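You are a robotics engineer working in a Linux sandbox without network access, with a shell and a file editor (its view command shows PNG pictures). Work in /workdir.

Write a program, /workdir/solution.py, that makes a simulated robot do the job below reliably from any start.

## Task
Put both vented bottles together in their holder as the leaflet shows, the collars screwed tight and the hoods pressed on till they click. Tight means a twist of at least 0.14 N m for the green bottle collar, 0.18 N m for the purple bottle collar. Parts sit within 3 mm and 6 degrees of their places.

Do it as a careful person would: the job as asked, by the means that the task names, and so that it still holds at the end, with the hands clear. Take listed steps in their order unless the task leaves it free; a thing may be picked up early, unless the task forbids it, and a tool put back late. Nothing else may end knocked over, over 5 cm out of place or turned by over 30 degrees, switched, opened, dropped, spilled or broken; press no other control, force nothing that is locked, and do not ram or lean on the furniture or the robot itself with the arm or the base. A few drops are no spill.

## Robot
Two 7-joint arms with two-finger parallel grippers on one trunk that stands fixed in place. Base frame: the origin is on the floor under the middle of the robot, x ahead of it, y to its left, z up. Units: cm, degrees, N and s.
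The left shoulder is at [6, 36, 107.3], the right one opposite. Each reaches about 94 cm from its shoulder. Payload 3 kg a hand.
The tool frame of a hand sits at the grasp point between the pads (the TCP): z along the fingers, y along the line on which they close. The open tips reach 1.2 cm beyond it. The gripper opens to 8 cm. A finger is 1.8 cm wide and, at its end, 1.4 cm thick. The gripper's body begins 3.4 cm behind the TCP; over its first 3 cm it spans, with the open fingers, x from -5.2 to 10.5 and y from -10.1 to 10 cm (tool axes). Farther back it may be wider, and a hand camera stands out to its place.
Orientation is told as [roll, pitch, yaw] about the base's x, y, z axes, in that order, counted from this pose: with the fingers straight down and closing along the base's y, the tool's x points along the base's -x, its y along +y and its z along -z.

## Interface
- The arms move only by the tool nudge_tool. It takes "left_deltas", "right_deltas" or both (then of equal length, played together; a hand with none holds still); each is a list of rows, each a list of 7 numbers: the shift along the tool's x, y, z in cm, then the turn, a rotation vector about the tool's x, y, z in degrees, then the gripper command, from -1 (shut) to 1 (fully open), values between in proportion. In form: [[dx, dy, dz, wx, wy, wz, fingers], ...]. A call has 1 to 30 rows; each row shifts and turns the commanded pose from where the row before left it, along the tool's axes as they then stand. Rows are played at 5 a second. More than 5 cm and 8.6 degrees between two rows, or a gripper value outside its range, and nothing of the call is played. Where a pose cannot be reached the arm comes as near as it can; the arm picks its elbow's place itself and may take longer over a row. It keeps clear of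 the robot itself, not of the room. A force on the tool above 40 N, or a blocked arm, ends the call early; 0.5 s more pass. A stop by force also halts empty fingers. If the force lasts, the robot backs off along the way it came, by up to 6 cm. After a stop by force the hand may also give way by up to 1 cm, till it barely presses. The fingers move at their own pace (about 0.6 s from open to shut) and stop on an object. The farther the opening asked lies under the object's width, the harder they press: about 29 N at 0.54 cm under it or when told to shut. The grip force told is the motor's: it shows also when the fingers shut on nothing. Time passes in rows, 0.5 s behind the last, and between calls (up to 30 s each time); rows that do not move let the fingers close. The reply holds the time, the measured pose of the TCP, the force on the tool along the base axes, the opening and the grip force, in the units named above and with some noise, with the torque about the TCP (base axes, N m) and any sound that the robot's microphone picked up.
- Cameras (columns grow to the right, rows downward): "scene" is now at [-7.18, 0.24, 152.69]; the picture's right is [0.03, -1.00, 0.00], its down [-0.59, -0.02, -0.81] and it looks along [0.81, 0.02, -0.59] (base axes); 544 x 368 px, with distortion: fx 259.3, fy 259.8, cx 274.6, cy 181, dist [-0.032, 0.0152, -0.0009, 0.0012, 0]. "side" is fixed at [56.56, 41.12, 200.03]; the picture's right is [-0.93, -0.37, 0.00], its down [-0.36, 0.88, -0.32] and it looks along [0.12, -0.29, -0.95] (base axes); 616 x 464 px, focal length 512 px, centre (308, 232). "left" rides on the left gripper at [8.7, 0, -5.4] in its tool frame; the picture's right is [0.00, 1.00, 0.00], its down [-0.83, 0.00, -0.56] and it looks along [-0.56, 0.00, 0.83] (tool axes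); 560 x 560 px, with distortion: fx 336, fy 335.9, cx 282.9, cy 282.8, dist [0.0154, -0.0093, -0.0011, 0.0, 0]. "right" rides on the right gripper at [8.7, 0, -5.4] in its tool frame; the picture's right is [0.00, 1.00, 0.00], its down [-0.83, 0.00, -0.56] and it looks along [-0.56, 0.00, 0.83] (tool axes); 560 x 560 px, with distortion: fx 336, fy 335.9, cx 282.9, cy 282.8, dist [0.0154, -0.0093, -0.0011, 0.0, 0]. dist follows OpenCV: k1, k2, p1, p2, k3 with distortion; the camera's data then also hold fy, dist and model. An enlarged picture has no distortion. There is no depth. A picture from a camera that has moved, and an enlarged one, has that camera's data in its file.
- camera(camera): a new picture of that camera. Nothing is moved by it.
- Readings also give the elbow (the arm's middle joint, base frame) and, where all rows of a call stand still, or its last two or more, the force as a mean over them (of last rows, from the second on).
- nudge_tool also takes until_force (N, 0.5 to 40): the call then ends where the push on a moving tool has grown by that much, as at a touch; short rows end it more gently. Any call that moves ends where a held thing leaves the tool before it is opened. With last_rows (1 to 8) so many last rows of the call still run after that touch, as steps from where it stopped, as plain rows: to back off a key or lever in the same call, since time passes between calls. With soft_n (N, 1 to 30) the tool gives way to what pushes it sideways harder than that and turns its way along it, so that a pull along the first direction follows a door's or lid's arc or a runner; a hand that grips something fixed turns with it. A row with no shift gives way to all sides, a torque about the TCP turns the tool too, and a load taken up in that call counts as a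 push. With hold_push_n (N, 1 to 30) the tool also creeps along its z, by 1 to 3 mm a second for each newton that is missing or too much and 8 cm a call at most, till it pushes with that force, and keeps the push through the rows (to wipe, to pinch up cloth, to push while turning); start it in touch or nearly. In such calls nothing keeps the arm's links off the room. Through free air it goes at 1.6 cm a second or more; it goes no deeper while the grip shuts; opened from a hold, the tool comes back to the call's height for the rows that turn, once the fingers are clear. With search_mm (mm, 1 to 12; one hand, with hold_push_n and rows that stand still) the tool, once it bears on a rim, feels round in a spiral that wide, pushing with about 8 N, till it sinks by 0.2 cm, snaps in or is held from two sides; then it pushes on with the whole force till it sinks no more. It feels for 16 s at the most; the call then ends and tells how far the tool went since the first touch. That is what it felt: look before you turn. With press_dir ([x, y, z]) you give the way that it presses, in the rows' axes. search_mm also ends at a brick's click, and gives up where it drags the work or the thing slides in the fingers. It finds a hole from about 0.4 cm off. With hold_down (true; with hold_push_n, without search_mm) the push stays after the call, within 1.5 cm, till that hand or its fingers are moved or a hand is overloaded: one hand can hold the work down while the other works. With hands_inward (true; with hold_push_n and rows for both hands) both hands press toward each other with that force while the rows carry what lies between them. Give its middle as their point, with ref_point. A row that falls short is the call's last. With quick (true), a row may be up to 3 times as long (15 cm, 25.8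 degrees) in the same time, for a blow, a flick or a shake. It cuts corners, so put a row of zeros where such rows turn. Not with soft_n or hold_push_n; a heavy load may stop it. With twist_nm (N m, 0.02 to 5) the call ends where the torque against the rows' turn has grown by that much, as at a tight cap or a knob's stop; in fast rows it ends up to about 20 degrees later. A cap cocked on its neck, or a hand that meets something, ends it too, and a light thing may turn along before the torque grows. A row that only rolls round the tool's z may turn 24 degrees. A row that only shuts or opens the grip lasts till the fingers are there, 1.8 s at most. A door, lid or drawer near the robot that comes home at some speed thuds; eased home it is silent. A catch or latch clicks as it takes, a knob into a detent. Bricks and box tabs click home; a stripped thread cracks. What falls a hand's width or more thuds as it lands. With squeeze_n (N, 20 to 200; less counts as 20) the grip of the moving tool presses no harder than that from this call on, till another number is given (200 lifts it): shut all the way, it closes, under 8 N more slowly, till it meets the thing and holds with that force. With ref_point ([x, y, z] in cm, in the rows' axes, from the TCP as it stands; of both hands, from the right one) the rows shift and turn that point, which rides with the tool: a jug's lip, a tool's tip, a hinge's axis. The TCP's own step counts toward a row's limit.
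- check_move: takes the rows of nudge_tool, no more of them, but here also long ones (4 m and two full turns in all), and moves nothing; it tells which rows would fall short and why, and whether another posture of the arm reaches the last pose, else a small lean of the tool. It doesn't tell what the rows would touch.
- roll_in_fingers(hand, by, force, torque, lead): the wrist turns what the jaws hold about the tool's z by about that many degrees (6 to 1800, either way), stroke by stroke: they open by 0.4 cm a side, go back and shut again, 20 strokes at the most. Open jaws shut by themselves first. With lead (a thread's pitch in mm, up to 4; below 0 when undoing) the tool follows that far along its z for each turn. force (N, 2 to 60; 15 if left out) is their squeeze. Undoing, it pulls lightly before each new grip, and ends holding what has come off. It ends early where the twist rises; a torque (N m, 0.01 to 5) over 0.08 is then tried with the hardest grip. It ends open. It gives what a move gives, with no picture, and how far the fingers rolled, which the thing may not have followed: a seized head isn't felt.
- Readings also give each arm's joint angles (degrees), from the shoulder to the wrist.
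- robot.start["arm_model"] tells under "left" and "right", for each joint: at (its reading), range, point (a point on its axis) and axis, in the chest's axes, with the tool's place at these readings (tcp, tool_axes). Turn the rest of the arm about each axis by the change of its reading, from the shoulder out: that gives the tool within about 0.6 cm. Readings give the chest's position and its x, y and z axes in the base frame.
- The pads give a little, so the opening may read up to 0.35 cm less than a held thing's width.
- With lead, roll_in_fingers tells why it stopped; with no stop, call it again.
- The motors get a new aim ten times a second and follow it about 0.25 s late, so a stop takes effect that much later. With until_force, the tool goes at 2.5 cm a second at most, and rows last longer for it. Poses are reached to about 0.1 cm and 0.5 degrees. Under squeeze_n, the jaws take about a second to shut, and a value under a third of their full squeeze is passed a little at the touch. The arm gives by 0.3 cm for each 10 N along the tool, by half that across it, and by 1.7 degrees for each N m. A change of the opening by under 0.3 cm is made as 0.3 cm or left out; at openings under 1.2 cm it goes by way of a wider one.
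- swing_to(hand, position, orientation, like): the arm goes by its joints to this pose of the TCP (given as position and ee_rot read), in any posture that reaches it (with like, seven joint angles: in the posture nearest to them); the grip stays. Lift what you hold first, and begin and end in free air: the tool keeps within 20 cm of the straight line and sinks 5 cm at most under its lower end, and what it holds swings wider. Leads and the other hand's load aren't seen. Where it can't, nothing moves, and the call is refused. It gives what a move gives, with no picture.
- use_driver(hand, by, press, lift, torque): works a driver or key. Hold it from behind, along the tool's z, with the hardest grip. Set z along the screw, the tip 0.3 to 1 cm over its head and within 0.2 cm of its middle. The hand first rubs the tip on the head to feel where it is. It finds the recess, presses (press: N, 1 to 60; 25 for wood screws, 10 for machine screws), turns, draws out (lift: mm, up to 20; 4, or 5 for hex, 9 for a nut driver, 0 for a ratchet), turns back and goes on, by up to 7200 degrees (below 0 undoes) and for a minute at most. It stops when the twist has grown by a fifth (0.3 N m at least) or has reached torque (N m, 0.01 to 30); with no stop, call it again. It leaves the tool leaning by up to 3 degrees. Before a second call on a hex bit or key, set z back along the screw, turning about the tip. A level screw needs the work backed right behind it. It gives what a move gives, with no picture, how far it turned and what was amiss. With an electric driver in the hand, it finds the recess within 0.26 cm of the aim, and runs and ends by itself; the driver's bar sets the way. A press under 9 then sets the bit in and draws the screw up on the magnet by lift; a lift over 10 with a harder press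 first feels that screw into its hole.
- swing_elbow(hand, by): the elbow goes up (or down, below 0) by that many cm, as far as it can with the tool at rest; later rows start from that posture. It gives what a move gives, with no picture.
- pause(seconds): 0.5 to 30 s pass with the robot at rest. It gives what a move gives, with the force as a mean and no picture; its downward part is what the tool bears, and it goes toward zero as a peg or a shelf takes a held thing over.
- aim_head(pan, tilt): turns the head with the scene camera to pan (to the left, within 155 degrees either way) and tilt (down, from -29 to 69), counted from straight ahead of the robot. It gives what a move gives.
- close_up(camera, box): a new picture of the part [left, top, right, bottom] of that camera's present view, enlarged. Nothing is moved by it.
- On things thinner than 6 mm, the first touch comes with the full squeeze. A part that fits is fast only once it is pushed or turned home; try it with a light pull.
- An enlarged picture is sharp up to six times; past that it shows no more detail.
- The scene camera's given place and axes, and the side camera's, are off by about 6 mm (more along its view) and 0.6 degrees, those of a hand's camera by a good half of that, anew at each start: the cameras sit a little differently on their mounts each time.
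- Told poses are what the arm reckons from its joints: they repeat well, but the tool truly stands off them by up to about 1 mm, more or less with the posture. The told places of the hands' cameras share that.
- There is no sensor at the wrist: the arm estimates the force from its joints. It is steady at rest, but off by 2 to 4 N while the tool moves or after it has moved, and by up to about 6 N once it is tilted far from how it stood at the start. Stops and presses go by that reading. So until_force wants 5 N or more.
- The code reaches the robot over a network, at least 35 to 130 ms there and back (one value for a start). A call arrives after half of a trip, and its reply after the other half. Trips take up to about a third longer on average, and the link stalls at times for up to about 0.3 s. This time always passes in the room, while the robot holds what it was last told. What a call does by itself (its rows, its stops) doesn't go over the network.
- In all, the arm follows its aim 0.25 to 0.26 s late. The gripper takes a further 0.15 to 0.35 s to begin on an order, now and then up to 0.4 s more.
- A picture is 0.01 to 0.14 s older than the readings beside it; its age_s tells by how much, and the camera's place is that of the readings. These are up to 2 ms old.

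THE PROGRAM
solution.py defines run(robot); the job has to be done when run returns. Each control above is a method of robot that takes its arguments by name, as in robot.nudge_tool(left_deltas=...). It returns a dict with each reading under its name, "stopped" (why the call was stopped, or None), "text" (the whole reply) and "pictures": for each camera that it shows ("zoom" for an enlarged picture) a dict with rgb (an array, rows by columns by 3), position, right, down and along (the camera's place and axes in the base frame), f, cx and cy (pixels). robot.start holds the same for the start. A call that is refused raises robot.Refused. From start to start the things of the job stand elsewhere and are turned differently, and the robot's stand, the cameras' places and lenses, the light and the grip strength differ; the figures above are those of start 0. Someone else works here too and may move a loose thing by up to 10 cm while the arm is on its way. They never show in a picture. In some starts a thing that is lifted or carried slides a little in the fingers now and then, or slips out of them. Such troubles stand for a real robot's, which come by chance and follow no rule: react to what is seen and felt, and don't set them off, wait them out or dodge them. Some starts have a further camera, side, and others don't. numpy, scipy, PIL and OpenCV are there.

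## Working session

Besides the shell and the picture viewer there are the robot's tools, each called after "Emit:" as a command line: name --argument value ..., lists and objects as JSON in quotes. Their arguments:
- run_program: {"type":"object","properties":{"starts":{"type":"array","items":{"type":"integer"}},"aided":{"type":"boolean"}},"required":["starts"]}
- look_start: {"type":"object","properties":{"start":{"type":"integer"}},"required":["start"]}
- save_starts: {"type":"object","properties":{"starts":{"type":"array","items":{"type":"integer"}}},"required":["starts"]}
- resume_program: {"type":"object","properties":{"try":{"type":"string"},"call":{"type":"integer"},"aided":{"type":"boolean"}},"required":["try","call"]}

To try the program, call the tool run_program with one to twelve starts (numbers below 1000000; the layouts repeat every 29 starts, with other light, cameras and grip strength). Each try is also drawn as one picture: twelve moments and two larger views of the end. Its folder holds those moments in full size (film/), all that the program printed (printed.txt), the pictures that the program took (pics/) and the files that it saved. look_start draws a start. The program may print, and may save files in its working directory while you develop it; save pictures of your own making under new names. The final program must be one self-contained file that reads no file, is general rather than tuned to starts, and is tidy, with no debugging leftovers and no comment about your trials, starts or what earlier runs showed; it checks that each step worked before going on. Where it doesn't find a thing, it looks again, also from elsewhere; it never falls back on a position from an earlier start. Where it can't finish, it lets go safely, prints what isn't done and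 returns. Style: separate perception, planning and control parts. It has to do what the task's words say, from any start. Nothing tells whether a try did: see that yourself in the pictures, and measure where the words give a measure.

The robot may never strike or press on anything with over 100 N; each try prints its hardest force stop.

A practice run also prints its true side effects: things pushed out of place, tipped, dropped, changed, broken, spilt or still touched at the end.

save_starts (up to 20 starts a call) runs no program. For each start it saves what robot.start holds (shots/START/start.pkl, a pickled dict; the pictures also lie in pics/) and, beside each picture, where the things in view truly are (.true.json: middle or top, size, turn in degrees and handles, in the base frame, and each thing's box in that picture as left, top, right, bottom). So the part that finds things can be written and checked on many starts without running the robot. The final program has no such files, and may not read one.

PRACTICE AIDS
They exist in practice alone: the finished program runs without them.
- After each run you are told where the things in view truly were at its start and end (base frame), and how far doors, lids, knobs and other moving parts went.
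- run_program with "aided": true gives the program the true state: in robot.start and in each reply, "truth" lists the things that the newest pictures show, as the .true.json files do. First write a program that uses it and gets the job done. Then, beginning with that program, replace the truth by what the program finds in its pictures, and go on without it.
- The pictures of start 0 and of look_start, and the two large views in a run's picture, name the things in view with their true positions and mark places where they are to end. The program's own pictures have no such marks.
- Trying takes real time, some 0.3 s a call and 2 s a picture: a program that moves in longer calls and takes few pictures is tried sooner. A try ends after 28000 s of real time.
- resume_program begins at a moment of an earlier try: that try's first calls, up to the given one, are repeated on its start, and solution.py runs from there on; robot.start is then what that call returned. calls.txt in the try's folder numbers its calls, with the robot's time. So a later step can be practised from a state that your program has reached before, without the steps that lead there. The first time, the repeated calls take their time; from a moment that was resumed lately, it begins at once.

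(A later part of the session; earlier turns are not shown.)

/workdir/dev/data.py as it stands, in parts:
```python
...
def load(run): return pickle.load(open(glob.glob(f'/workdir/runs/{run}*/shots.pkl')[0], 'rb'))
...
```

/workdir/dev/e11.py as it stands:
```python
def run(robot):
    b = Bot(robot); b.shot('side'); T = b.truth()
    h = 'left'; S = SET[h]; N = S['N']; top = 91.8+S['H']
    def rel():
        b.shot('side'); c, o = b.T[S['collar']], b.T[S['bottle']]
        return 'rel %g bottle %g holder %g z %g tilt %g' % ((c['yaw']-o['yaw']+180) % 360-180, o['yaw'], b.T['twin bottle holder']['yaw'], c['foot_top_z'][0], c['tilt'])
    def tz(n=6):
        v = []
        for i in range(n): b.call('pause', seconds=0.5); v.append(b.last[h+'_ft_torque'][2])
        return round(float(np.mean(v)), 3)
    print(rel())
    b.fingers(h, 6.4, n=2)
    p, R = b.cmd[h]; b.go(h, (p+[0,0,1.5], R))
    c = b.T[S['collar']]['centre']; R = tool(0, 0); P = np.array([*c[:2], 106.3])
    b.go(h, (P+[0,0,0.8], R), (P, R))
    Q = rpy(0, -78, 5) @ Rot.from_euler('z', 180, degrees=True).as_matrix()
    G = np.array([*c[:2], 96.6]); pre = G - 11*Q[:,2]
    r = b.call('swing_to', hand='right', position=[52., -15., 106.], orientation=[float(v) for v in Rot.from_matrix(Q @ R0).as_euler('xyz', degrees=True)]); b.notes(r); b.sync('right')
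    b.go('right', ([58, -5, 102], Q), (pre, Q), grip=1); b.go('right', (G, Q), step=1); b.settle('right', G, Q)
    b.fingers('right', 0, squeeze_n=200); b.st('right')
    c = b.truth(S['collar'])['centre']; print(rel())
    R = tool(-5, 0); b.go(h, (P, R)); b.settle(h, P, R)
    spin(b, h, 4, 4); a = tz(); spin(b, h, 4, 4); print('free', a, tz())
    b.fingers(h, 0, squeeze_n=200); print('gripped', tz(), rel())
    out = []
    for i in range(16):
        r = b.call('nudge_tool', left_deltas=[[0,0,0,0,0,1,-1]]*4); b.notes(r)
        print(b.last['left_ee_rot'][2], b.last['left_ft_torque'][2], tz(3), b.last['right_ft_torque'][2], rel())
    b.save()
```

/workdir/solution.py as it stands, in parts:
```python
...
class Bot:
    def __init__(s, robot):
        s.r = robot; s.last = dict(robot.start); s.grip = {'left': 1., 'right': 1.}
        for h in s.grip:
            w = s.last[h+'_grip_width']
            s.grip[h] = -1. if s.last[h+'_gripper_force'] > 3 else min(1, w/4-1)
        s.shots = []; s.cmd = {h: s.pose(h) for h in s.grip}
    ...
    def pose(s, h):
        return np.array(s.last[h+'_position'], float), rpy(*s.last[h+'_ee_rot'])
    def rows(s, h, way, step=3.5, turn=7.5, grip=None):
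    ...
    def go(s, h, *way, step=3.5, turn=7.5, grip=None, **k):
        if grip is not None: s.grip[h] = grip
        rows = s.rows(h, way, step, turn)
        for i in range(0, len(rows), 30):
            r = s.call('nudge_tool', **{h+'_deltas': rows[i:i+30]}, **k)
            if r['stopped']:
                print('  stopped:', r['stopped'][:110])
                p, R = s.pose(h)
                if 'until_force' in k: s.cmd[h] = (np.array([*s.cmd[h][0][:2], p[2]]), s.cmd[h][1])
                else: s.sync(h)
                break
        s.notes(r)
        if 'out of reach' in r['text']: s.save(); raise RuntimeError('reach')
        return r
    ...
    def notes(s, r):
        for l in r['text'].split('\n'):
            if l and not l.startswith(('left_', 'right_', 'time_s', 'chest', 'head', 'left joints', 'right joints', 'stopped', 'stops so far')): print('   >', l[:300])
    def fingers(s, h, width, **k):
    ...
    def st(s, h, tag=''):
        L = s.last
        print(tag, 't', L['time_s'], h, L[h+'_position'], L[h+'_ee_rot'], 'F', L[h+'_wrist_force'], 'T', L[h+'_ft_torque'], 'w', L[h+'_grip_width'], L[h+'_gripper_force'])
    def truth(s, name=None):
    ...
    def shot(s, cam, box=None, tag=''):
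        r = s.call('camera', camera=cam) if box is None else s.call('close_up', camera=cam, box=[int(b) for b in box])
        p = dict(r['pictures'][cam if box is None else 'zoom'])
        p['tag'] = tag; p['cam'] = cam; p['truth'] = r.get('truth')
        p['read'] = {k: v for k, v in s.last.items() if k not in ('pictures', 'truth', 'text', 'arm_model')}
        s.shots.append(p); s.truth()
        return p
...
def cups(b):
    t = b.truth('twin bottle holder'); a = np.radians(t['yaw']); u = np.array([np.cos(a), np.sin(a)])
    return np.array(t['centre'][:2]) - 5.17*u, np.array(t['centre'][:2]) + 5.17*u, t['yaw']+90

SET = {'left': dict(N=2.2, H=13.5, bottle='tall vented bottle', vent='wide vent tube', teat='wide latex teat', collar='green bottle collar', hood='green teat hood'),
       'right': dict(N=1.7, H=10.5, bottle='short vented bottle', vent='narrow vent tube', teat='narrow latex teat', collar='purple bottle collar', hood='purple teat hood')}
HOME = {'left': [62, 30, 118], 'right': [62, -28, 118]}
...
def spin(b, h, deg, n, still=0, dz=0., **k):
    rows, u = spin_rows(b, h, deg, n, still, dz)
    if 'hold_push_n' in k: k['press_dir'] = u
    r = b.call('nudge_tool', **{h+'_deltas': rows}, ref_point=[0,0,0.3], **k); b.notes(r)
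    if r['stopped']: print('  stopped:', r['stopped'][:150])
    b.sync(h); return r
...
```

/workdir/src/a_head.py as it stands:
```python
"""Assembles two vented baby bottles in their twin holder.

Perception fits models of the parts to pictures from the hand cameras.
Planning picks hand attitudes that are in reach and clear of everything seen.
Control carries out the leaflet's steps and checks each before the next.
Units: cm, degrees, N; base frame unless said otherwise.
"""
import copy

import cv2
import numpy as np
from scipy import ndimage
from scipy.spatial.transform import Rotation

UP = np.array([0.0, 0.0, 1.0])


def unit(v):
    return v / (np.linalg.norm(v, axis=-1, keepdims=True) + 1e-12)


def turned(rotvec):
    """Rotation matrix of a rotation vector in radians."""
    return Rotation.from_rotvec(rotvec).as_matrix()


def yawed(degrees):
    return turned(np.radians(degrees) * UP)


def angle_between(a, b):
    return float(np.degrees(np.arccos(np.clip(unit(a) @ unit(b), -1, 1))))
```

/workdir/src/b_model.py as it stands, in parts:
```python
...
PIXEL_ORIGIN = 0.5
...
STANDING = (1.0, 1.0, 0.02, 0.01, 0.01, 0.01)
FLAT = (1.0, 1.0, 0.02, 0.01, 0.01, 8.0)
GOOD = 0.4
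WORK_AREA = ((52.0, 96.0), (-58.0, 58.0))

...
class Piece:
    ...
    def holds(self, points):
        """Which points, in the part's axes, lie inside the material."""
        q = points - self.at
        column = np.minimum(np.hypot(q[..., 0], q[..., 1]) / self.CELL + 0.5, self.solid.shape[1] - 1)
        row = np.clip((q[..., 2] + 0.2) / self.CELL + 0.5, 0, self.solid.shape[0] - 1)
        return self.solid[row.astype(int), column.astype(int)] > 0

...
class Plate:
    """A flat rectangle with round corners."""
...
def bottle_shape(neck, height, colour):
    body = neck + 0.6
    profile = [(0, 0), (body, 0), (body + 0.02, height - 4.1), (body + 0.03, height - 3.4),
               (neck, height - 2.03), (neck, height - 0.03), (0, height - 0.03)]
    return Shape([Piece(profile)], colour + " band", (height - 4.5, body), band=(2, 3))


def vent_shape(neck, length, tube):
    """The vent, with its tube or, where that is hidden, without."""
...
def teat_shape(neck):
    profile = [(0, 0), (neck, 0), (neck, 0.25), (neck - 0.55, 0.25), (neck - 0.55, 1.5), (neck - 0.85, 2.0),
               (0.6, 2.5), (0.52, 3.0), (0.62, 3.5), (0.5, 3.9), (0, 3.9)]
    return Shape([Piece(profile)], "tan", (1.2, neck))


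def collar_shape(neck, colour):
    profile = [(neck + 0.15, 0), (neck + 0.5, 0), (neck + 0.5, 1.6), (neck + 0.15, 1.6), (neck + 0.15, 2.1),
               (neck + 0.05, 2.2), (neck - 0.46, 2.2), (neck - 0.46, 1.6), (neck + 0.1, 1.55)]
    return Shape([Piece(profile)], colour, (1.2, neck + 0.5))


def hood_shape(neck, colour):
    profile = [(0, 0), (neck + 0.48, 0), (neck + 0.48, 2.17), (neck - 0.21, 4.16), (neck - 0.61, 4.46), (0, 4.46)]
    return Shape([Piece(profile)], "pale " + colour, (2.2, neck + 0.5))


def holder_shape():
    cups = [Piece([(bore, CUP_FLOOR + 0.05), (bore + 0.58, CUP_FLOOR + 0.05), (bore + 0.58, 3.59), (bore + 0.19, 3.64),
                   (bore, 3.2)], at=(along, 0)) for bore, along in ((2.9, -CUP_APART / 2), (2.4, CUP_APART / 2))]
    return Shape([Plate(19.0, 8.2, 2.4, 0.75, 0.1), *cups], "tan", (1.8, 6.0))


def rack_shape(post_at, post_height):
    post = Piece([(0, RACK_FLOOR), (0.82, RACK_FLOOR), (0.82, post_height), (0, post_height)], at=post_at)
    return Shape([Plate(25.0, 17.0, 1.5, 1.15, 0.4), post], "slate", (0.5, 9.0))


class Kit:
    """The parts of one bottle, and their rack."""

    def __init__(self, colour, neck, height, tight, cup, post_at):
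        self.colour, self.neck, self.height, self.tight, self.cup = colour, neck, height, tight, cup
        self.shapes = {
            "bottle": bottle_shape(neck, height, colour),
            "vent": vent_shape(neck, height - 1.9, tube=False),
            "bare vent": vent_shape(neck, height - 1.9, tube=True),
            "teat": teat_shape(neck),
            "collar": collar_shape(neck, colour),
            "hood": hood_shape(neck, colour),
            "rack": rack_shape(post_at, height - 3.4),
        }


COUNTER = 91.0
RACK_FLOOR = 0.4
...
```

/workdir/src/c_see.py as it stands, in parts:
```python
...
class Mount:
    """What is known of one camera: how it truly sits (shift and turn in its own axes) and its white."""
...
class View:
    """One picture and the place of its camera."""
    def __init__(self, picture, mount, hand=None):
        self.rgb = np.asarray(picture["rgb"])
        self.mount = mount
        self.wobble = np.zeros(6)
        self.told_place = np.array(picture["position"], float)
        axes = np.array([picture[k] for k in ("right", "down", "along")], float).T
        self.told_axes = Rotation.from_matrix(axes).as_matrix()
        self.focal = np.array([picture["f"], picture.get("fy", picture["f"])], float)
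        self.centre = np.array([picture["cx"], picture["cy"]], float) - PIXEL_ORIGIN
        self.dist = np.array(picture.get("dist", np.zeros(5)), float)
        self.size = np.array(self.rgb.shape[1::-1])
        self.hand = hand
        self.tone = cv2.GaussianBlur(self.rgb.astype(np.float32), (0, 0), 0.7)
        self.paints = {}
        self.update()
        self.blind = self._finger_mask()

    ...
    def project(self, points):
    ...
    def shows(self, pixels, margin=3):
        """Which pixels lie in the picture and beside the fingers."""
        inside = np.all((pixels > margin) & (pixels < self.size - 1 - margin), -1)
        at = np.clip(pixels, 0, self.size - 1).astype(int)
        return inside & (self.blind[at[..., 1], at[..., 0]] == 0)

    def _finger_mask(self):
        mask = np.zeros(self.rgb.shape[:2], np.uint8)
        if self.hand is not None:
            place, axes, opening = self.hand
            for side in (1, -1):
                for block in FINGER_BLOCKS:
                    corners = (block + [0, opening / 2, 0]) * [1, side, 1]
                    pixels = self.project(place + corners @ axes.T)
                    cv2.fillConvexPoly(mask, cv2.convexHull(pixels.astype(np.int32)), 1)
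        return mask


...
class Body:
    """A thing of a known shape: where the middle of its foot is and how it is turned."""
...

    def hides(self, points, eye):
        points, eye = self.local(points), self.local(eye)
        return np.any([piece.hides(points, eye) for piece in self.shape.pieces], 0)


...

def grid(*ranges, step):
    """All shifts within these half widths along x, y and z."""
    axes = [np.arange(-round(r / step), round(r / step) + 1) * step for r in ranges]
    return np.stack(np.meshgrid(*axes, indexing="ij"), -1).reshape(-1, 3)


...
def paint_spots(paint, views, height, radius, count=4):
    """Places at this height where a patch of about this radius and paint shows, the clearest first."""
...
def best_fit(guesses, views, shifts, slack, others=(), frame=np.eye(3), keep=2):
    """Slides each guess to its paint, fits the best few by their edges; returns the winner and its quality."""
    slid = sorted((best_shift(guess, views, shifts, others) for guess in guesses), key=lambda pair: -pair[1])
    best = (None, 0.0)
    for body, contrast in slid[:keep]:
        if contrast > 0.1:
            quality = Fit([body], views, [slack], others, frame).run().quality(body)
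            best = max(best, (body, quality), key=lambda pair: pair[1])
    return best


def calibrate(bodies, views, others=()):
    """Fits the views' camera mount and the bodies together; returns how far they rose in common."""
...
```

```bash
cd /workdir; python - <<'EOF'
s=open('src/b_model.py').read()
s=s.replace("Plate(19.0, 8.2, 2.4, 0.75, 0.1)","Plate(18.95, 8.32, 2.6, 0.75, 0.05)").replace("Plate(25.0, 17.0, 1.5, 1.15, 0.4)","Plate(24.95, 17.0, 1.5, 1.15, 0.2)")
a=s.index('class Kit:'); b=s.index('COUNTER = 91.0')
s=s[:a]+'''class Part:
    """One part of a kit and how it is handled.

    hold is the height of the grip above the part's foot and width the part's width there.
    seat is the height of its foot above the bottle's when set on, and clear how far it
    has to rise from there to be free. body is where it was last seen.
    """

    def __init__(self, kit, kind, shape, hold, width, seat, clear, held_shape=None):
        self.kit, self.kind, self.shape, self.held_shape = kit, kind, shape, held_shape or shape
        self.hold, self.width, self.seat, self.clear = hold, width, seat, clear
        self.name = f"{kit.colour} {kind}"
        self.body = None
        self.placed = False


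class Kit:
    """The parts of one bottle, in the leaflet's order, and their rack."""

    def __init__(self, colour, neck, height, tight, cup, post_at):
        self.colour, self.tight, self.cup = colour, tight, np.array([cup, 0, CUP_FLOOR])
        length = height - 1.9
        self.bottle = Part(self, "bottle", bottle_shape(neck, height, colour), height - 0.7, 2 * neck, 0.0, 2.9)
        self.vent = Part(self, "vent", vent_shape(neck, length, False), length + 0.1, 2 * neck - 2.1, 3.4,
                         height - 3.4, vent_shape(neck, length, True))
        self.teat = Part(self, "teat", teat_shape(neck), 1.65, 2 * neck - 1.1, height + 0.2, 1.3)
        self.collar = Part(self, "collar", collar_shape(neck, colour), 1.8, 2 * neck + 1.0, height - 0.7, 4.8)
        self.hood = Part(self, "hood", hood_shape(neck, colour), 1.8, 2 * neck + 0.96, height + 0.5, 3.6)
        self.parts = [self.bottle, self.vent, self.teat, self.collar, self.hood]
        self.rack_shape = rack_shape(post_at, height - 3.4)
        self.rack = None


def make_kits():
    """The short bottle comes first at each step, since the tall one would stand in the hand's way."""
    return [Kit("purple", 1.7, 10.5, 0.18, cup=CUP_APART / 2, post_at=(8.5, 4.5)),
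            Kit("green", 2.2, 13.5, 0.14, cup=-CUP_APART / 2, post_at=(-8.5, 4.5))]


COUNTER = 91.0
RACK_FLOOR = 0.4
VENT_ON_POST = 1.3
CUP_FLOOR = 0.8
CUP_APART = 10.35
HOLDER = holder_shape()


'''
open('src/b_model.py','w').write(s)
s=open('src/a_head.py').read()
s+='''def swing(a, b):
    """The least rotation that turns direction a into direction b."""
    return turned(unit(np.cross(a, b)) * np.radians(angle_between(a, b)))


class Trouble(Exception):
    """Something did not go as planned."""


'''
open('src/a_head.py','w').write(s)
s=open('src/c_see.py').read()
s=s.replace('''    def hides(self, points, eye):
        points, eye''','''    def carried(self, source, target):
        """This body after the motion that takes the pose source to the pose target."""
        turn = target.axes @ source.axes.T
        return Body(self.shape, target.place + turn @ (self.place - source.place), turn @ self.axes)

    def hides(self, points, eye):
        points, eye''')
s=s.replace('''            place, axes, opening = self.hand
''','''            pose, opening = self.hand
''').replace("self.project(place + corners @ axes.T)","self.project(pose.world(corners))")
s+='''

class World:
    """Where everything was last seen, and the ways to see it again."""

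    def __init__(self):
        self.counter = COUNTER
        self.kits = make_kits()
        self.parts = [part for kit in self.kits for part in kit.parts]
        self.holder = None

    def bodies(self, *left_out):
        known = [self.holder] + [kit.rack for kit in self.kits] + [part.body for part in self.parts]
        return [body for body in known if body is not None and body not in left_out]

    def stack(self, kit):
        """The bodies that have been put together in a kit's cup."""
        return [part.body for part in kit.parts if part.placed]

    def top(self, *left_out):
        """The height of the tallest thing."""
        return max([self.counter + 14] + [body.at(body.shape.height)[2] for body in self.bodies(*left_out)])

    def floor(self, place):
        """The height of the surface under a place."""
        racks = [kit.rack for kit in self.kits if kit.rack is not None]
        return self.counter + RACK_FLOOR * any(rack.shape.pieces[0].beyond(rack.local(place)) < 0 for rack in racks)

    def seat(self, part):
        """The part's body as it should stand when set in its place."""
        if part.kind == "bottle":
            return Body(part.shape, self.holder.world(part.kit.cup))
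        bottle = part.kit.bottle.body
        return Body(part.shape, bottle.at(part.seat), bottle.axes)

    def find_standing(self, part, views):
        """Looks for a loose upright part everywhere in the views."""
        best = (None, 0.0)
        rise = VENT_ON_POST if part.kind == "vent" else RACK_FLOOR
        shape, others = part.shape, self.bodies(part.body)
        for spot in paint_spots(shape.paint, views, self.counter + rise + shape.mark[0], shape.mark[1]):
            on_rack = part.kind == "vent" or part.kit.rack is None
            guess = Body(shape, [*spot[:2], self.counter + rise if on_rack else self.floor(spot)])
            best = max(best, best_fit([guess], views, grid(3.5, 3.5, 0, step=0.25), STANDING, others), key=second)
        return best

    def find_holder(self, views):
        """Looks for the holder everywhere in the views; what stands in it moves along."""
        stacks = [body for kit in self.kits for body in self.stack(kit)]
        others = self.bodies(self.holder, *stacks)
        best = (None, 0.0)
        for spot in paint_spots(HOLDER.paint, views, self.counter + HOLDER.mark[0], HOLDER.mark[1], count=2):
            clearest = sorted(views, key=lambda view: -view.shows(view.project(spot + grid(8, 8, 0, step=4))).mean())[:2]
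            guesses = [Body(HOLDER, [*spot[:2], self.counter], yawed(a)) for a in range(0, 180, 10)]
            body, _ = best_fit(guesses, clearest, grid(4, 4, 0, step=0.4), FLAT, others, keep=1)
            for a in (0, 180) if body else ():
                guess = Body(HOLDER, body.place, yawed(a) @ body.axes)
                best = max(best, best_fit([guess], views, grid(0.6, 0.6, 0, step=0.2), FLAT, others), key=second)
        if best[1] > FAINT:
            self.move_holder(best[0])
        return best[1] > FAINT

    def move_holder(self, holder):
        for part in self.parts:
            if part.placed:
                part.body = part.body.carried(self.holder, holder)
        self.holder = holder

    def find_rack(self, kit, views):
        """Finds a kit's rack by turning it about the post on which the vent stands."""
        post = np.array([*kit.vent.body.place[:2], self.counter])
        at = kit.rack_shape.pieces[1].at
        guesses = [Body(kit.rack_shape, post - yawed(a) @ at, yawed(a)) for a in range(0, 360, 5)]
        rack, quality = best_fit(guesses, views[:3], grid(0.8, 0.8, 0, step=0.4), FLAT, self.bodies(kit.rack))
        if quality > FAINT:
            kit.rack = rack

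    def see_again(self, part, view, reach=1.5, slack=RESTING):
        """Refits a resting part near where it was; tells whether it is there."""
        body, quality = best_fit([part.body], [view], grid(reach, reach, 0, step=0.15), slack, self.bodies(part.body))
        if quality > GOOD:
            part.body = body
        return quality > GOOD

    def see_held(self, part, view):
        """Refits a part in the fingers, where it may have slid or swung; tells whether it is there."""
        tool = view.hand[0]
        grip = part.body.at(part.hold)
        shifts = grid(1.2, 0, 1.5, step=0.15) @ tool.axes.T
        for swings in ((0,), (-24, -16, -8, 8, 16, 24)):
            turns = [turned(np.radians(a) * tool.axes[:, 1]) for a in swings]
            guesses = [Body(part.held_shape, grip + turn @ (part.body.place - grip), turn @ part.body.axes) for turn in turns]
            body, quality = best_fit(guesses, [view], shifts, IN_HAND, frame=tool.axes)
            if quality > GOOD:
                part.body = body
                return True
        return False

    def see_holder(self, view):
        """Refits the holder near where it was; tells whether it is there."""
        holder, quality = best_fit([self.holder], [view], grid(1.2, 1.2, 0, step=0.2), FLAT, self.bodies(self.holder))
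        if quality > FAINT:
            self.move_holder(holder)
        return quality > FAINT

    def see_stack(self, kit, view):
        """Refits a bottle in its cup together with the parts on it; tells whether it is there."""
        stack = self.stack(kit)
        old = stack[0]
        bottle, quality = best_fit([old], [view], grid(1.2, 1.2, 0, step=0.15), IN_CUP, self.bodies(old))
        if quality <= FAINT:
            return False
        for part in kit.parts:
            if part.placed:
                part.body = part.body.carried(old, bottle)
        return True
'''
s=s.replace("best = max(best, (body, quality), key=lambda pair: pair[1])","best = max(best, (body, quality), key=second)").replace("key=lambda pair: -pair[1])","key=second, reverse=True)")
s=s.replace('''def grid(*ranges''','''def second(pair):
    return pair[1]


def grid(*ranges''')
open('src/c_see.py','w').write(s)
s=open('src/b_model.py').read()
s=s.replace('''GOOD = 0.4
''','''RESTING = (1.0, 1.0, 0.2, 1.0, 1.0, 0.01)
IN_CUP = (1.0, 1.0, 0.15, 0.7, 0.7, 0.01)
IN_HAND = (0.6, 0.3, 0.6, 2.0, 6.0, 2.0)
GOOD = 0.4
FAINT = 0.3
''')
open('src/b_model.py','w').write(s)
EOF
cat > src/d_plan.py <<'EOF'
# ----------------------------------------------------------------------------
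# Planning
# ----------------------------------------------------------------------------

FINGERS_DOWN = np.diag([-1.0, 1.0, -1.0])
PAD = np.array([0.0, 0.0, 0.3])
CAMERA = np.array([8.7, 0.0, -5.4])
CAMERA_SIGHT = np.array([-0.56, 0.0, 0.83])
YAWS = np.arange(-85, 101, 5)
LEANS = (15, 20, 25, 30, 35)
ROOM = 1.1


def attitude(yaw, lean):
    """Tool axes with the fingers leaning outward by lean, in the direction yaw."""
    return Rotation.from_euler("yz", [-lean, yaw], degrees=True).as_matrix() @ FINGERS_DOWN


def tool_at(pad, axes):
    """The tool's pose with the middle of its pads at a point."""
    return Body(None, pad - axes @ PAD, axes)


def shifted(pose, shift):
    return Body(pose.shape, pose.place + shift, pose.axes)


def raised_to(pose, height):
    return shifted(pose, max(height - pose.place[2], 0) * UP)


def box_points(x, y, z, step=1.2):
    """Points over a box."""
    axes = [np.linspace(low, high, 2 + int((high - low) / step)) for low, high in (x, y, z)]
    points = np.stack(np.meshgrid(*axes), -1).reshape(-1, 3)
    return points[np.any((points == points.min(0)) | (points == points.max(0)), 1)]


def hand_points(opening):
    """Points over the fingers, palm and camera, in tool axes."""
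    finger = np.vstack([box_points((-0.9, 0.9), (0, 1.4), (-0.8, 1.2), 0.8),
                        box_points((-1.1, 1.1), (0.5, 2.8), (-3.4, -1.8))]) + [0, opening / 2, 0]
    return np.vstack([finger, finger * [1, -1, 1],
                      box_points((-1.9, 1.9), (-10.1, 10.1), (-4.4, -3.4), 1.5),
                      box_points((-3.2, 3.2), (-10.2, 10.2), (-9.0, -5.5), 3.0),
                      box_points((-5.2, -3.0), (-1.5, 1.5), (-8.2, -4.6), 2.0),
                      box_points((3.0, 9.6), (-1.4, 1.4), (-7.5, -4.8), 1.5),
                      box_points((9.6, 10.7), (-1.4, 1.4), (-7.5, -6.6), 1.5)])


def outside(sideways, above):
    """Distance from a solid, given the distances beyond its side and above its top."""
    return np.hypot(np.maximum(sideways, 0), np.maximum(above, 0)) + np.minimum(np.maximum(sideways, above), 0)


def distances(points, body):
    """How far points lie from a body."""
    local = body.local(points)
    found = []
    for piece in body.shape.pieces:
        if isinstance(piece, Plate):
            beyond = piece.beyond(local)
            found += [outside(np.abs(beyond + 0.25) - 0.3, local[..., 2] - piece.height - 0.1),
                      outside(beyond, local[..., 2] - RACK_FLOOR)]
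        else:
            q = local - piece.at
            found.append(outside(np.hypot(q[..., 0], q[..., 1]) - piece.radius,
                                 np.maximum(q[..., 2] - piece.height, -q[..., 2])))
    return np.min(found, 0)


def spare_reach(shoulder, pose):
    """How much farther the arm could stretch at this pose of the tool."""
    way = pose.place - 20.7 * pose.axis - shoulder
    along = way @ pose.axis
    return 71.9 - np.hypot(along, np.linalg.norm(way - along * pose.axis) - 8.8)


class Planner:
    """Chooses attitudes of the hand that are in reach and clear of the things in the world."""

    def __init__(self, world):
        self.world = world

    def merits(self, arm, poses, opening, touched):
        """How good each pose is; it can't be used where this is below 0."""
        world = self.world
        points = np.array([pose.world(hand_points(opening)) for pose in poses])
        height = points[..., 2] - world.counter
        room = np.min([height] + [distances(points, body) for body in world.bodies(*touched)], (0, 2))
        behind = np.zeros(len(poses))
        for rack in (kit.rack for kit in world.kits if kit.rack is not None):
            local = rack.local(points)
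            past = np.where(np.abs(local[..., 0]) < 20, local[..., 1] - 8.5 - height / 2.5, -1)
            behind = np.maximum(behind, past.max(1))
        reach = np.array([spare_reach(arm.shoulder, pose) for pose in poses])
        heading = np.array([angle_between(-pose.axes[:, 0] * [1, 1, 0], (pose.place - arm.shoulder) * [1, 1, 0])
                            for pose in poses])
        comfort = np.minimum(room, 0.5) * 4 + np.minimum(room, 2.0) + np.minimum(reach, 3.0) / 2 - heading / 100
        return np.where((room > 0.1) & (reach > 0.7), np.maximum(comfort + 3 - behind, 0.01), -1.0)

    def grips(self, arm, part, body, lean, touched):
        """For every yaw, the pose that holds a part standing as body does, and its merit."""
        tip = swing(UP, body.axis)
        poses = [tool_at(body.at(part.hold), tip @ attitude(yaw, lean)) for yaw in YAWS]
        return poses, self.merits(arm, poses, part.width + ROOM, touched)

    def pick(self, arms, part):
        """The arm and the pose with which to take a part, such that it can also be set in its place."""
        world, best = self.world, (0.0, None, None)
        for arm in arms:
            for lean in LEANS:
                poses, at_pick = self.grips(arm, part, part.body, lean, [part.body])
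                _, at_seat = self.grips(arm, part, world.seat(part), lean, [part.body, *world.stack(part.kit)])
                if min(at_pick.max(), at_seat.max()) > 0:
                    merit = at_pick.max() + at_seat.max() - abs(lean - 20) / 25
                    merit += 3 * (arm.shoulder[1] * (part.body.place[1] - world.holder.place[1]) > 0)
                    best = max(best, (merit, arm, poses[at_pick.argmax()]), key=lambda option: option[0])
        if best[1] is None:
            raise Trouble(f"no hand can take the {part.name}")
        return best[1:]

    def put(self, arm, part, goal, touched):
        """The pose that brings a held part to stand as goal does."""
        upright = swing(part.body.axis, goal.axis) @ arm.pose.axes
        facing = np.degrees(np.arctan2(-upright[1, 0], -upright[0, 0]))
        poses = [self.bring(arm.pose, part, goal, turned(np.radians(yaw - facing) * goal.axis) @ upright) for yaw in YAWS]
        merits = self.merits(arm, poses, part.width + ROOM, [part.body, *touched])
        if merits.max() < 0:
            raise Trouble(f"the {part.name} can't be set down as it is held")
        return poses[merits.argmax()]

    @staticmethod
    def bring(tool, part, goal, axes):
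        """The pose near these axes that brings a held part to stand as goal does."""
        turn = axes @ tool.axes.T
        turn = swing(turn @ part.body.axis, goal.axis) @ turn
        return Body(None, goal.place + turn @ (tool.place - part.body.place), turn @ tool.axes)

    def sweep(self, arms, collar):
        """The arm, lean, first yaw and angle of the longest clockwise stroke that turns a collar."""
        best = (0.0, None)
        for arm in arms:
            for lean in LEANS:
                _, merits = self.grips(arm, collar, collar.body, lean, self.world.stack(collar.kit))
                for first in range(len(YAWS)):
                    for last in range(max(first - 18, 0), first - 3):
                        worst = merits[last:first + 1].min()
                        angle = YAWS[first] - YAWS[last]
                        if worst > 0:
                            best = max(best, (worst + angle / 25 - lean / 25, (arm, lean, YAWS[first], angle)), key=lambda option: option[0])
        if best[1] is None:
            raise Trouble(f"no hand can turn the {collar.name}")
        return best[1]

    def viewpoint(self, arm, target, yaw, lean, distance, lowest):
        """A pose in reach, no lower than lowest, from which the hand's camera faces a point."""
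        for more in range(0, 40, 5):
            axes = attitude(yaw, lean + more)
            sight = axes @ CAMERA_SIGHT
            place = target - distance * sight - axes @ CAMERA
            pose = raised_to(Body(None, place, axes), lowest)
            if spare_reach(arm.shoulder, pose) > 1.5:
                return pose
        raise Trouble("a place to look from is out of reach")


EOF
cat > src/e_act.py <<'EOF'
# ----------------------------------------------------------------------------
# Control
# ----------------------------------------------------------------------------

class Arm:
    """One arm with its gripper and camera."""

    def __init__(self, robot, side):
        self.robot, self.side = robot, side
        self.sign = 1 if side == "left" else -1
        self.readings = robot.start
        self.mount = Mount(robot.start["pictures"][side])
        chest = np.array(robot.start["chest axes"], float).T
        self.shoulder = np.array(robot.start["chest position"]) + chest @ robot.start["arm_model"][side]["point"][0]
        self.fingers = 1.0
        self.load = None

    def reading(self, name):
        return np.array(self.readings[f"{self.side}_{name}"], float)

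    @property
    def pose(self):
        axes = Rotation.from_euler("xyz", self.reading("ee_rot"), degrees=True).as_matrix() @ FINGERS_DOWN
        return Body(None, self.reading("position"), axes)

    @property
    def opening(self):
        return float(self.reading("grip_width"))

    def play(self, rows, **options):
        """Plays rows of shift and turn with the fingers as they are; returns why it stopped, if it did."""
        before = self.pose
        rows = [[*map(float, row), self.fingers] for row in rows]
        self.readings = self.robot.nudge_tool(**{f"{self.side}_deltas": rows}, **options)
        if self.load is not None:
            self.load.body = self.load.body.carried(before, self.pose)
        if "out of reach" in self.readings["text"]:
            raise Trouble("a pose was out of reach")
        return self.readings["stopped"]

    def move(self, *poses, step=4.0, **options):
        """Goes through the poses in straight lines; returns why it stopped, if it did."""
        rows, now = [], self.pose
        for pose in poses:
            turn = Rotation.from_matrix(now.axes.T @ pose.axes).as_rotvec()
            count = int(max(np.linalg.norm(pose.place - now.place) / step, np.degrees(np.linalg.norm(turn)) / 8)) + 1
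            for i in range(count):
                axes = now.axes @ turned(turn * i / count)
                rows.append([*((pose.place - now.place) @ axes / count), *np.degrees(turn / count)])
            now = pose
        for first in range(0, len(rows), 30):
            stopped = self.play(rows[first:first + 30], **options)
            if stopped:
                return stopped
        return None

    def go(self, *poses, within=0.3, **options):
        """Goes through the poses and ends within this distance of the last."""
        for _ in range(5):
            stopped = self.move(*poses, **options)
            if stopped and self.load is None or stopped and self.opening < self.load.width - 0.9:
                raise Trouble(f"the {self.side} arm stopped: {stopped}")
            goal, now = poses[-1], self.pose
            poses = [goal]
            askew = Rotation.from_matrix(now.axes.T @ goal.axes).magnitude()
            if max(np.linalg.norm(now.place - goal.place), 8 * askew) < within:
                return
        if np.linalg.norm(now.place - goal.place) > within + 0.3:
            raise Trouble(f"the {self.side} arm does not get there")

    def open_to(self, width, **options):
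        self.fingers = float(np.clip(width / 4 - 1, -1, 1))
        self.play(np.zeros((1, 6)), **options)

    def look(self):
        picture = self.robot.camera(camera=self.side)["pictures"][self.side]
        return View(picture, self.mount, (self.pose, self.opening))


class Job:
    """Carries out the leaflet's steps."""

    def __init__(self, robot):
        self.world = World()
        self.planner = Planner(self.world)
        self.arms = [Arm(robot, "left"), Arm(robot, "right")]
        self.working = None

    # Getting about

    def travel_height(self, arm):
        """The tool's height at which it and its load pass over everything."""
        if arm.load is None:
            return self.world.top() + 2.8
        hangs = max(arm.pose.place[2] - arm.load.body.place[2], 1.3)
        return self.world.top(arm.load.body) + 1.2 + hangs

    def travel(self, arm, pose, **options):
        """Goes up, over and down to a pose, once the other arm has made way."""
        if self.working not in (None, arm):
            other, self.working = self.working, None
            self.park(other)
        self.working = arm
        height = self.travel_height(arm)
        arm.go(raised_to(arm.pose, height), raised_to(pose, height), **options)

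    def park(self, arm):
        self.travel(arm, Body(None, [48, 38 * arm.sign, self.world.counter + 27], attitude(0, 15)), within=1.0)
        self.working = None

    def look_from(self, arm, target, yaw, lean, distance):
        pose = self.planner.viewpoint(arm, np.array(target, float), yaw, lean, distance, self.travel_height(arm))
        self.travel(arm, pose, within=0.2)
        return arm.look()

    # Finding things

    def survey(self):
        """Finds the parts, racks and holder, and how each hand's camera sits."""
        world = self.world
        for arm in self.arms:
            views = [self.look_from(arm, (73, 24 * arm.sign, world.counter + 5), 0, 0, 34)]
            found = self.find_loose(views)
            marks = [part.body for part in found if part.kind in ("teat", "collar", "hood")]
            if len(marks) < 2:
                continue
            middle = np.mean([body.place for body in marks], 0) + 4 * UP
            for yaw, lean in ((-55, 5), (-15, 28), (45, 15), (10, -12)):
                views.append(self.look_from(arm, middle, yaw * arm.sign, lean, 31))
            world.counter += calibrate(marks, views, world.bodies(*marks)).moved[-1]
            self.find_loose(views)
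            for kit in world.kits:
                if kit.vent in found or kit.rack is None and kit.vent.body is not None:
                    world.find_rack(kit, views)
            world.find_holder(views)

    def find_loose(self, views):
        """Notes the loose parts that the views show well and that lie on their side; returns them."""
        found = []
        for part in sorted(self.world.parts, key=lambda part: part.kind in ("bottle", "vent")):
            body, quality = self.world.find_standing(part, views)
            if quality > GOOD and body.place[1] * views[0].place[1] > 0:
                part.body = body
                found.append(part)
        return found

    def search(self, arm, near, found):
        """Looks at a place and then all over the counter till found(view) holds."""
        z = self.world.counter + 4
        spots = [(*near[:2], z)] + [(75, y * arm.sign, z) for y in (8, 30)]
        for spot in spots:
            for yaw, lean in ((-20, 5), (25, 10)):
                if found(self.look_from(arm, spot, yaw * arm.sign, lean, 32)):
                    return True
        return False

    def find_part(self, arm, part):
        def found(view):
            body, quality = self.world.find_standing(part, [view])
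            if quality > GOOD:
                part.body = body
            return quality > GOOD

        near = np.array([73, 20 * arm.sign]) if part.body is None else part.body.place
        part.body = None
        if not self.search(arm, near, found):
            raise Trouble(f"the {part.name} is not to be found")

    def find_holder(self, arm):
        near = np.array([75, 0]) if self.world.holder is None else self.world.holder.place
        if not self.search(arm, near, lambda view: self.world.find_holder([view])):
            raise Trouble("the holder is not to be found")

    # Taking and setting down

    def take(self, part):
        """Grips a part where it stands and lifts it; returns the arm."""
        world = self.world
        arm, pose = self.planner.pick(self.arms, part)
        back = -0.4 * max(self.travel_height(arm) - pose.place[2] - 8, 0) * unit(-pose.axes[:, 0] * [1, 1, 0])
        arm.fingers = min((part.width + ROOM) / 4 - 1, 1)
        self.travel(arm, shifted(pose, back), within=0.2)
        over = part.shape.height - part.hold + 2.5
        for lift in (over, 0.0, 0.0):
            old = part.body
            if not world.see_again(part, arm.look()):
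                self.find_part(arm, part)
                raise Trouble(f"the {part.name} has been moved")
            pose = tool_at(part.body.at(part.hold), pose.axes)
            if np.linalg.norm(part.body.place - old.place) > 0.5:
                raise Trouble(f"the {part.name} has shifted")
            if np.linalg.norm(arm.pose.place - pose.place) < 0.12:
                break
            goal = shifted(pose, lift * UP)
            arm.go(raised_to(goal, arm.pose.place[2]), goal, within=0.1, step=2.0, until_force=10)
        self.grip(arm, part)
        part.body = Body(part.held_shape, part.body.place, part.body.axes)
        arm.load = part
        arm.go(shifted(arm.pose, (part.clear + 0.8 if part.kind == "vent" else 2.0) * UP), step=1.5)
        return arm

    def grip(self, arm, part):
        if part.kind == "teat":
            arm.open_to(part.width - 0.3, squeeze_n=20)
            return
        arm.open_to(0, squeeze_n=60 if part.kind == "collar" else 25)
        if abs(arm.opening - part.width + 0.1) > 0.45:
            raise Trouble(f"the fingers did not shut on the {part.name}")

    def let_go(self, arm, part):
        arm.load = None
        arm.open_to(part.width + ROOM)
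        part.body = Body(part.shape, part.body.place, part.body.axes)

    def see_seat(self, part, view):
        if part.kind == "bottle":
            return self.world.see_holder(view)
        return self.world.see_stack(part.kit, view)

    def set_in(self, arm, part):
        """Carries a held part over its place, lines it up by sight, sets it in and lets go."""
        world, planner = self.world, self.planner
        pose = planner.put(arm, part, world.seat(part), world.stack(part.kit))
        hover = (part.clear + 1.0) * UP
        self.travel(arm, shifted(pose, hover), within=0.2)
        for _ in range(4):
            view = arm.look()
            if not world.see_held(part, view):
                raise Trouble(f"the {part.name} is not in the hand")
            if not self.see_seat(part, view):
                self.find_holder(arm)
                return self.set_in(arm, part)
            pose = planner.bring(arm.pose, part, world.seat(part), pose.axes)
            goal = shifted(pose, hover)
            far = np.linalg.norm(arm.pose.place - goal.place)
            if far < 0.5:
                break
            arm.go(raised_to(goal, arm.pose.place[2]), goal, within=0.1, step=2.0)
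        near = shifted(pose, min(part.clear + 0.4, 3.3 if part.kind == "bottle" else 1.7) * UP)
        arm.go(raised_to(near, arm.pose.place[2]), within=0.1)
        arm.go(near, within=0.07, step=1.0, until_force=8)
        arm.move(shifted(pose, -0.25 * UP), step=0.3, until_force=6)
        short = arm.pose.place[2] - pose.place[2]
        print("   short %.2f" % short, arm.reading("wrist_force"))
        self.let_go(arm, part)

    def check_seated(self, arm, part, height):
        """Looks from a little higher whether a part sits on its bottle's axis at this height."""
        world = self.world
        arm.go(shifted(arm.pose, 3.5 * UP), within=0.2, step=2.0)
        view = arm.look()
        if part.kind != "bottle":
            world.see_stack(part.kit, view)
        body, quality = best_fit([part.body], [view], grid(0.6, 0.6, 0.9, step=0.15), (0.5, 0.5, 0.5, 4, 4, 0.01), world.bodies(part.body))
        if quality > FAINT:
            part.body = body
        seat = world.seat(part)
        off = seat.local(part.body.at(part.shape.mark[0])) - (part.shape.mark[0] + height - part.seat) * UP
        print("   seated", part.name, "q %.2f" % quality, off.round(2), "tilt %.1f" % angle_between(seat.axis, part.body.axis))
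        part.placed = True

    def place(self, part):
        for _ in range(4):
            try:
                arm = self.take(part)
                self.set_in(arm, part)
                self.check_seated(arm, part, part.seat)
                return
            except Trouble as trouble:
                print("trouble:", trouble)
                if any(arm.load for arm in self.arms):
                    raise
        raise Trouble("gave up")

    def run(self):
        self.survey()
        for step in range(4):
            for kit in self.world.kits:
                self.place(kit.parts[step])


def run(robot):
    try:
        Job(robot).run()
    except Trouble as trouble:
        print("Not done:", trouble)
EOF
cat > dev/tail.py <<'EOF'


# ---- development harness ----
import pickle, time, traceback
np.set_printoptions(precision=2, suppress=True, linewidth=170)
TRUE_NAMES = {'green bottle': 'tall vented bottle', 'green vent': 'wide vent tube', 'green teat': 'wide latex teat', 'green collar': 'green bottle collar', 'green hood': 'green teat hood',
              'purple bottle': 'short vented bottle', 'purple vent': 'narrow vent tube', 'purple teat': 'narrow latex teat', 'purple collar': 'purple bottle collar', 'purple hood': 'purple teat hood'}
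DEV = dict(truth={}, n=0, log=open('trace.txt', 'w'), pics=0, job=None, states={})
def trace(*a): print(*a, file=DEV['log'], flush=True)
class Spy:
    def __init__(s, robot): s.r = robot; s.start = robot.start; s.Refused = robot.Refused; s.note(robot.start)
    def note(s, r):
        for t in r.get('truth') or []: DEV['truth'][t['name']] = t
    def __getattr__(s, name):
        def call(**k):
            DEV['n'] += 1
            r = getattr(s.r, name)(**k); s.note(r)
            if name == 'nudge_tool':
                h = 'left' if 'left_deltas' in k else 'right'
                notes = [l[:140] for l in r['text'].split('\n') if l and not l.startswith(('left_', 'right_', 'time_s', 'chest', 'head', 'left joints', 'right joints', 'stopped', 'stops so far'))]
                trace(DEV['n'], h[0], len(k[h+'_deltas']), {a: b for a, b in k.items() if a[-6:] != 'deltas' and a not in ('press_dir', 'ref_point')} or '', r[h+'_position'], np.round(r[h+'_ee_rot']), 'F', r[h+'_wrist_force'], 'Tz', r[h+'_ft_torque'][2], 'w', r[h+'_grip_width'], r[h+'_gripper_force'], 'STOP '+r['stopped'][:90] if r['stopped'] else '', *notes)
            else: trace(DEV['n'], name, k)
            return r
        return call
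def true_err(name, body):
    t = DEV['truth'].get(TRUE_NAMES.get(name, name))
    if t is None or body is None: return ''
    hgt = max(t['size']) if 'vent' in name or 'bottle' in name[-6:] else t['size'][2]
    return 'err %s tilt %.1f/%g' % (body.at(body.shape.height/2) - t['centre'], body.tilt, t['tilt'])
_best_fit = best_fit
def best_fit(guesses, views, *a, **k):
    b, q = _best_fit(guesses, views, *a, **k); DEV['q'] = q; return b, q
def spy_on(cls, name, show):
    f = getattr(cls, name)
    def g(*a, **k):
        t = time.process_time(); r = f(*a, **k); trace('    ', name, show(r, *a), 'q %.2f' % DEV.get('q', 0), '%.1fs' % (time.process_time()-t)); return r
    setattr(cls, name, g)
for n in ('see_again', 'see_held'): spy_on(World, n, lambda r, w, p, *a: '%s %s %s' % (p.name, r, true_err(p.name, p.body)))
spy_on(World, 'see_stack', lambda r, w, k, *a: '%s %s' % (r, true_err(k.bottle.name, k.bottle.body)))
for n in ('see_holder', 'find_holder'): spy_on(World, n, lambda r, w, *a: '%s %s' % (r, true_err('twin bottle holder', w.holder)))
spy_on(World, 'find_standing', lambda r, w, p, *a: '%s %.2f %s' % (p.name, r[1], true_err(p.name, r[0]) if r[1] > 0.3 else ''))
_look = Arm.look
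def look(self):
    v = _look(self); job = DEV['job']; DEV['pics'] += 1
    DEV['states'][DEV['n']] = dict(side=self.side, rgb=cv2.imencode('.png', v.rgb)[1], cam=dict(position=v.told_place, right=v.told_axes[:,0], down=v.told_axes[:,1], along=v.told_axes[:,2], f=v.focal[0], fy=v.focal[1], cx=v.centre[0]+PIXEL_ORIGIN, cy=v.centre[1]+PIXEL_ORIGIN, dist=v.dist),
        hand=(v.hand[0].place, v.hand[0].axes, v.hand[1]), truth=dict(DEV['truth']), state=snapshot(job))
    return v
Arm.look = look
def snapshot(job):
    w = job.world; f = lambda b: None if b is None else (b.place.copy(), b.axes.copy())
    return dict(counter=w.counter, holder=f(w.holder), racks=[f(k.rack) for k in w.kits], parts=[(f(p.body), p.placed, p.body is not None and p.body.shape is not p.shape, p.seat) for p in w.parts],
                arms=[(a.mount.offset.copy(), a.mount.white.copy(), a.fingers, a.load and w.parts.index(a.load)) for a in job.arms])
_init = Job.__init__
def init(self, robot): _init(self, robot); DEV['job'] = self
Job.__init__ = init
_print = print
def print(*a, **k):
    if 'file' not in k: _print('#', *a, file=DEV['log'], flush=True)
    _print(*a, **k)
_run = run
def run(robot):
    t = time.time()
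    try: _run(Spy(robot))
    finally:
        pickle.dump(DEV['states'], open('looks.pkl', 'wb')); _print('calls', DEV['n'], 'pics', DEV['pics'], 'real %.0f cpu %.0f' % (time.time()-t, time.process_time()))
EOF
cat > dev/mk.sh <<'EOF'
#!/bin/bash
cd /workdir; cat src/[a-e]_*.py > solution.py
[ "$1" = final ] || cat dev/tail.py $@ >> solution.py
python -m py_compile solution.py && wc -l solution.py
EOF
chmod +x dev/mk.sh; dev/mk.sh
```

```text
1316 solution.py
```

Emit:
run_program --starts '[2]' --aided true

```text
start 2: the program ran to its end; ended at 424 s after 329 calls; force stops 0; side effects: feed short vent on the floor; picture: runs/018_start2/film.png
truly, at the start (base frame, cm): twin bottle holder middle [73.3, 3.1, 92.8], turned -98.0 degrees; tall vented bottle middle [75.3, 28.3, 98.1], turned -90.0 degrees; wide vent tube middle [75.7, 36.3, 98.1], turned -180.0 degrees; wide latex teat middle [67.8, 20.2, 93.4], turned -180.0 degrees; short vented bottle middle [80.2, -23.2, 96.6], turned -95.0 degrees; narrow vent tube middle [80.1, -31.2, 96.6], turned 175.0 degrees; narrow latex teat middle [73.4, -14.6, 93.4], turned 175.0 degrees; green bottle collar middle [75.3, 19.8, 92.5], turned -180.0 degrees; green teat hood middle [67.3, 28.2, 93.6], turned -180.0 degrees; purple bottle collar middle [80.9, -14.7, 92.5], turned 175.0 degrees; purple teat hood middle [72.2, -22.5, 93.6], turned 175.0 degrees; short bottle rack middle [76.3, -22.4, 94.7], turned -95.0 degrees; tall bottle rack middle [71.3, 27.8, 96.2], turned -90.0 degrees
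truly, at the end (base frame, cm): twin bottle holder middle [73.3, 3.1, 92.8], turned -98.0 degrees; tall vented bottle middle [74.1, 8.1, 98.5], turned -75.0 degrees; wide vent tube middle [75.7, 36.3, 98.1], turned -180.0 degrees; wide latex teat middle [67.8, 20.2, 93.4], turned -180.0 degrees; short vented bottle middle [83.7, -5.7, 93.6], turned 146.0 degrees; narrow vent tube middle [49.6, 2.6, 77.8], turned 72.0 degrees; narrow latex teat middle [73.4, -14.6, 93.4], turned 175.0 degrees; green bottle collar middle [75.3, 19.8, 92.5], turned -180.0 degrees; green teat hood middle [67.3, 28.2, 93.6], turned -180.0 degrees; purple bottle collar middle [80.9, -14.7, 92.5], turned 175.0 degrees; purple teat hood middle [72.2, -22.5, 93.6], turned 175.0 degrees; short bottle rack middle [76.3, -22.4, 94.7], turned -95.0 degrees; tall bottle rack middle [71.3, 27.8, 96.2], turned -90.0 degrees; puree pot middle [93.0, 5.0, 93.5], turned -90.0 degrees; coffee bean dish middle [94.0, -18.0, 93.3], turned -90.0 degrees
   short 2.23 [-0.1  0.3  0.3]
   seated purple bottle q 0.00 [-0.02 -0.02  2.22] tilt 0.3
   short -0.21 [0.3 2.  0. ]
   seated green bottle q 0.61 [ 0.42 -0.13 -0.06] tilt 2.4
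trouble: the right arm stopped: stopped in row 4 (right hand): the held thing left the tool; the commanded pose is now the measured one
Not done: the right arm stopped: stopped in row 4 (right hand): the held thing left the tool; the commanded pose is now the measured one
calls 329 pics 151 real 604 cpu 95
```

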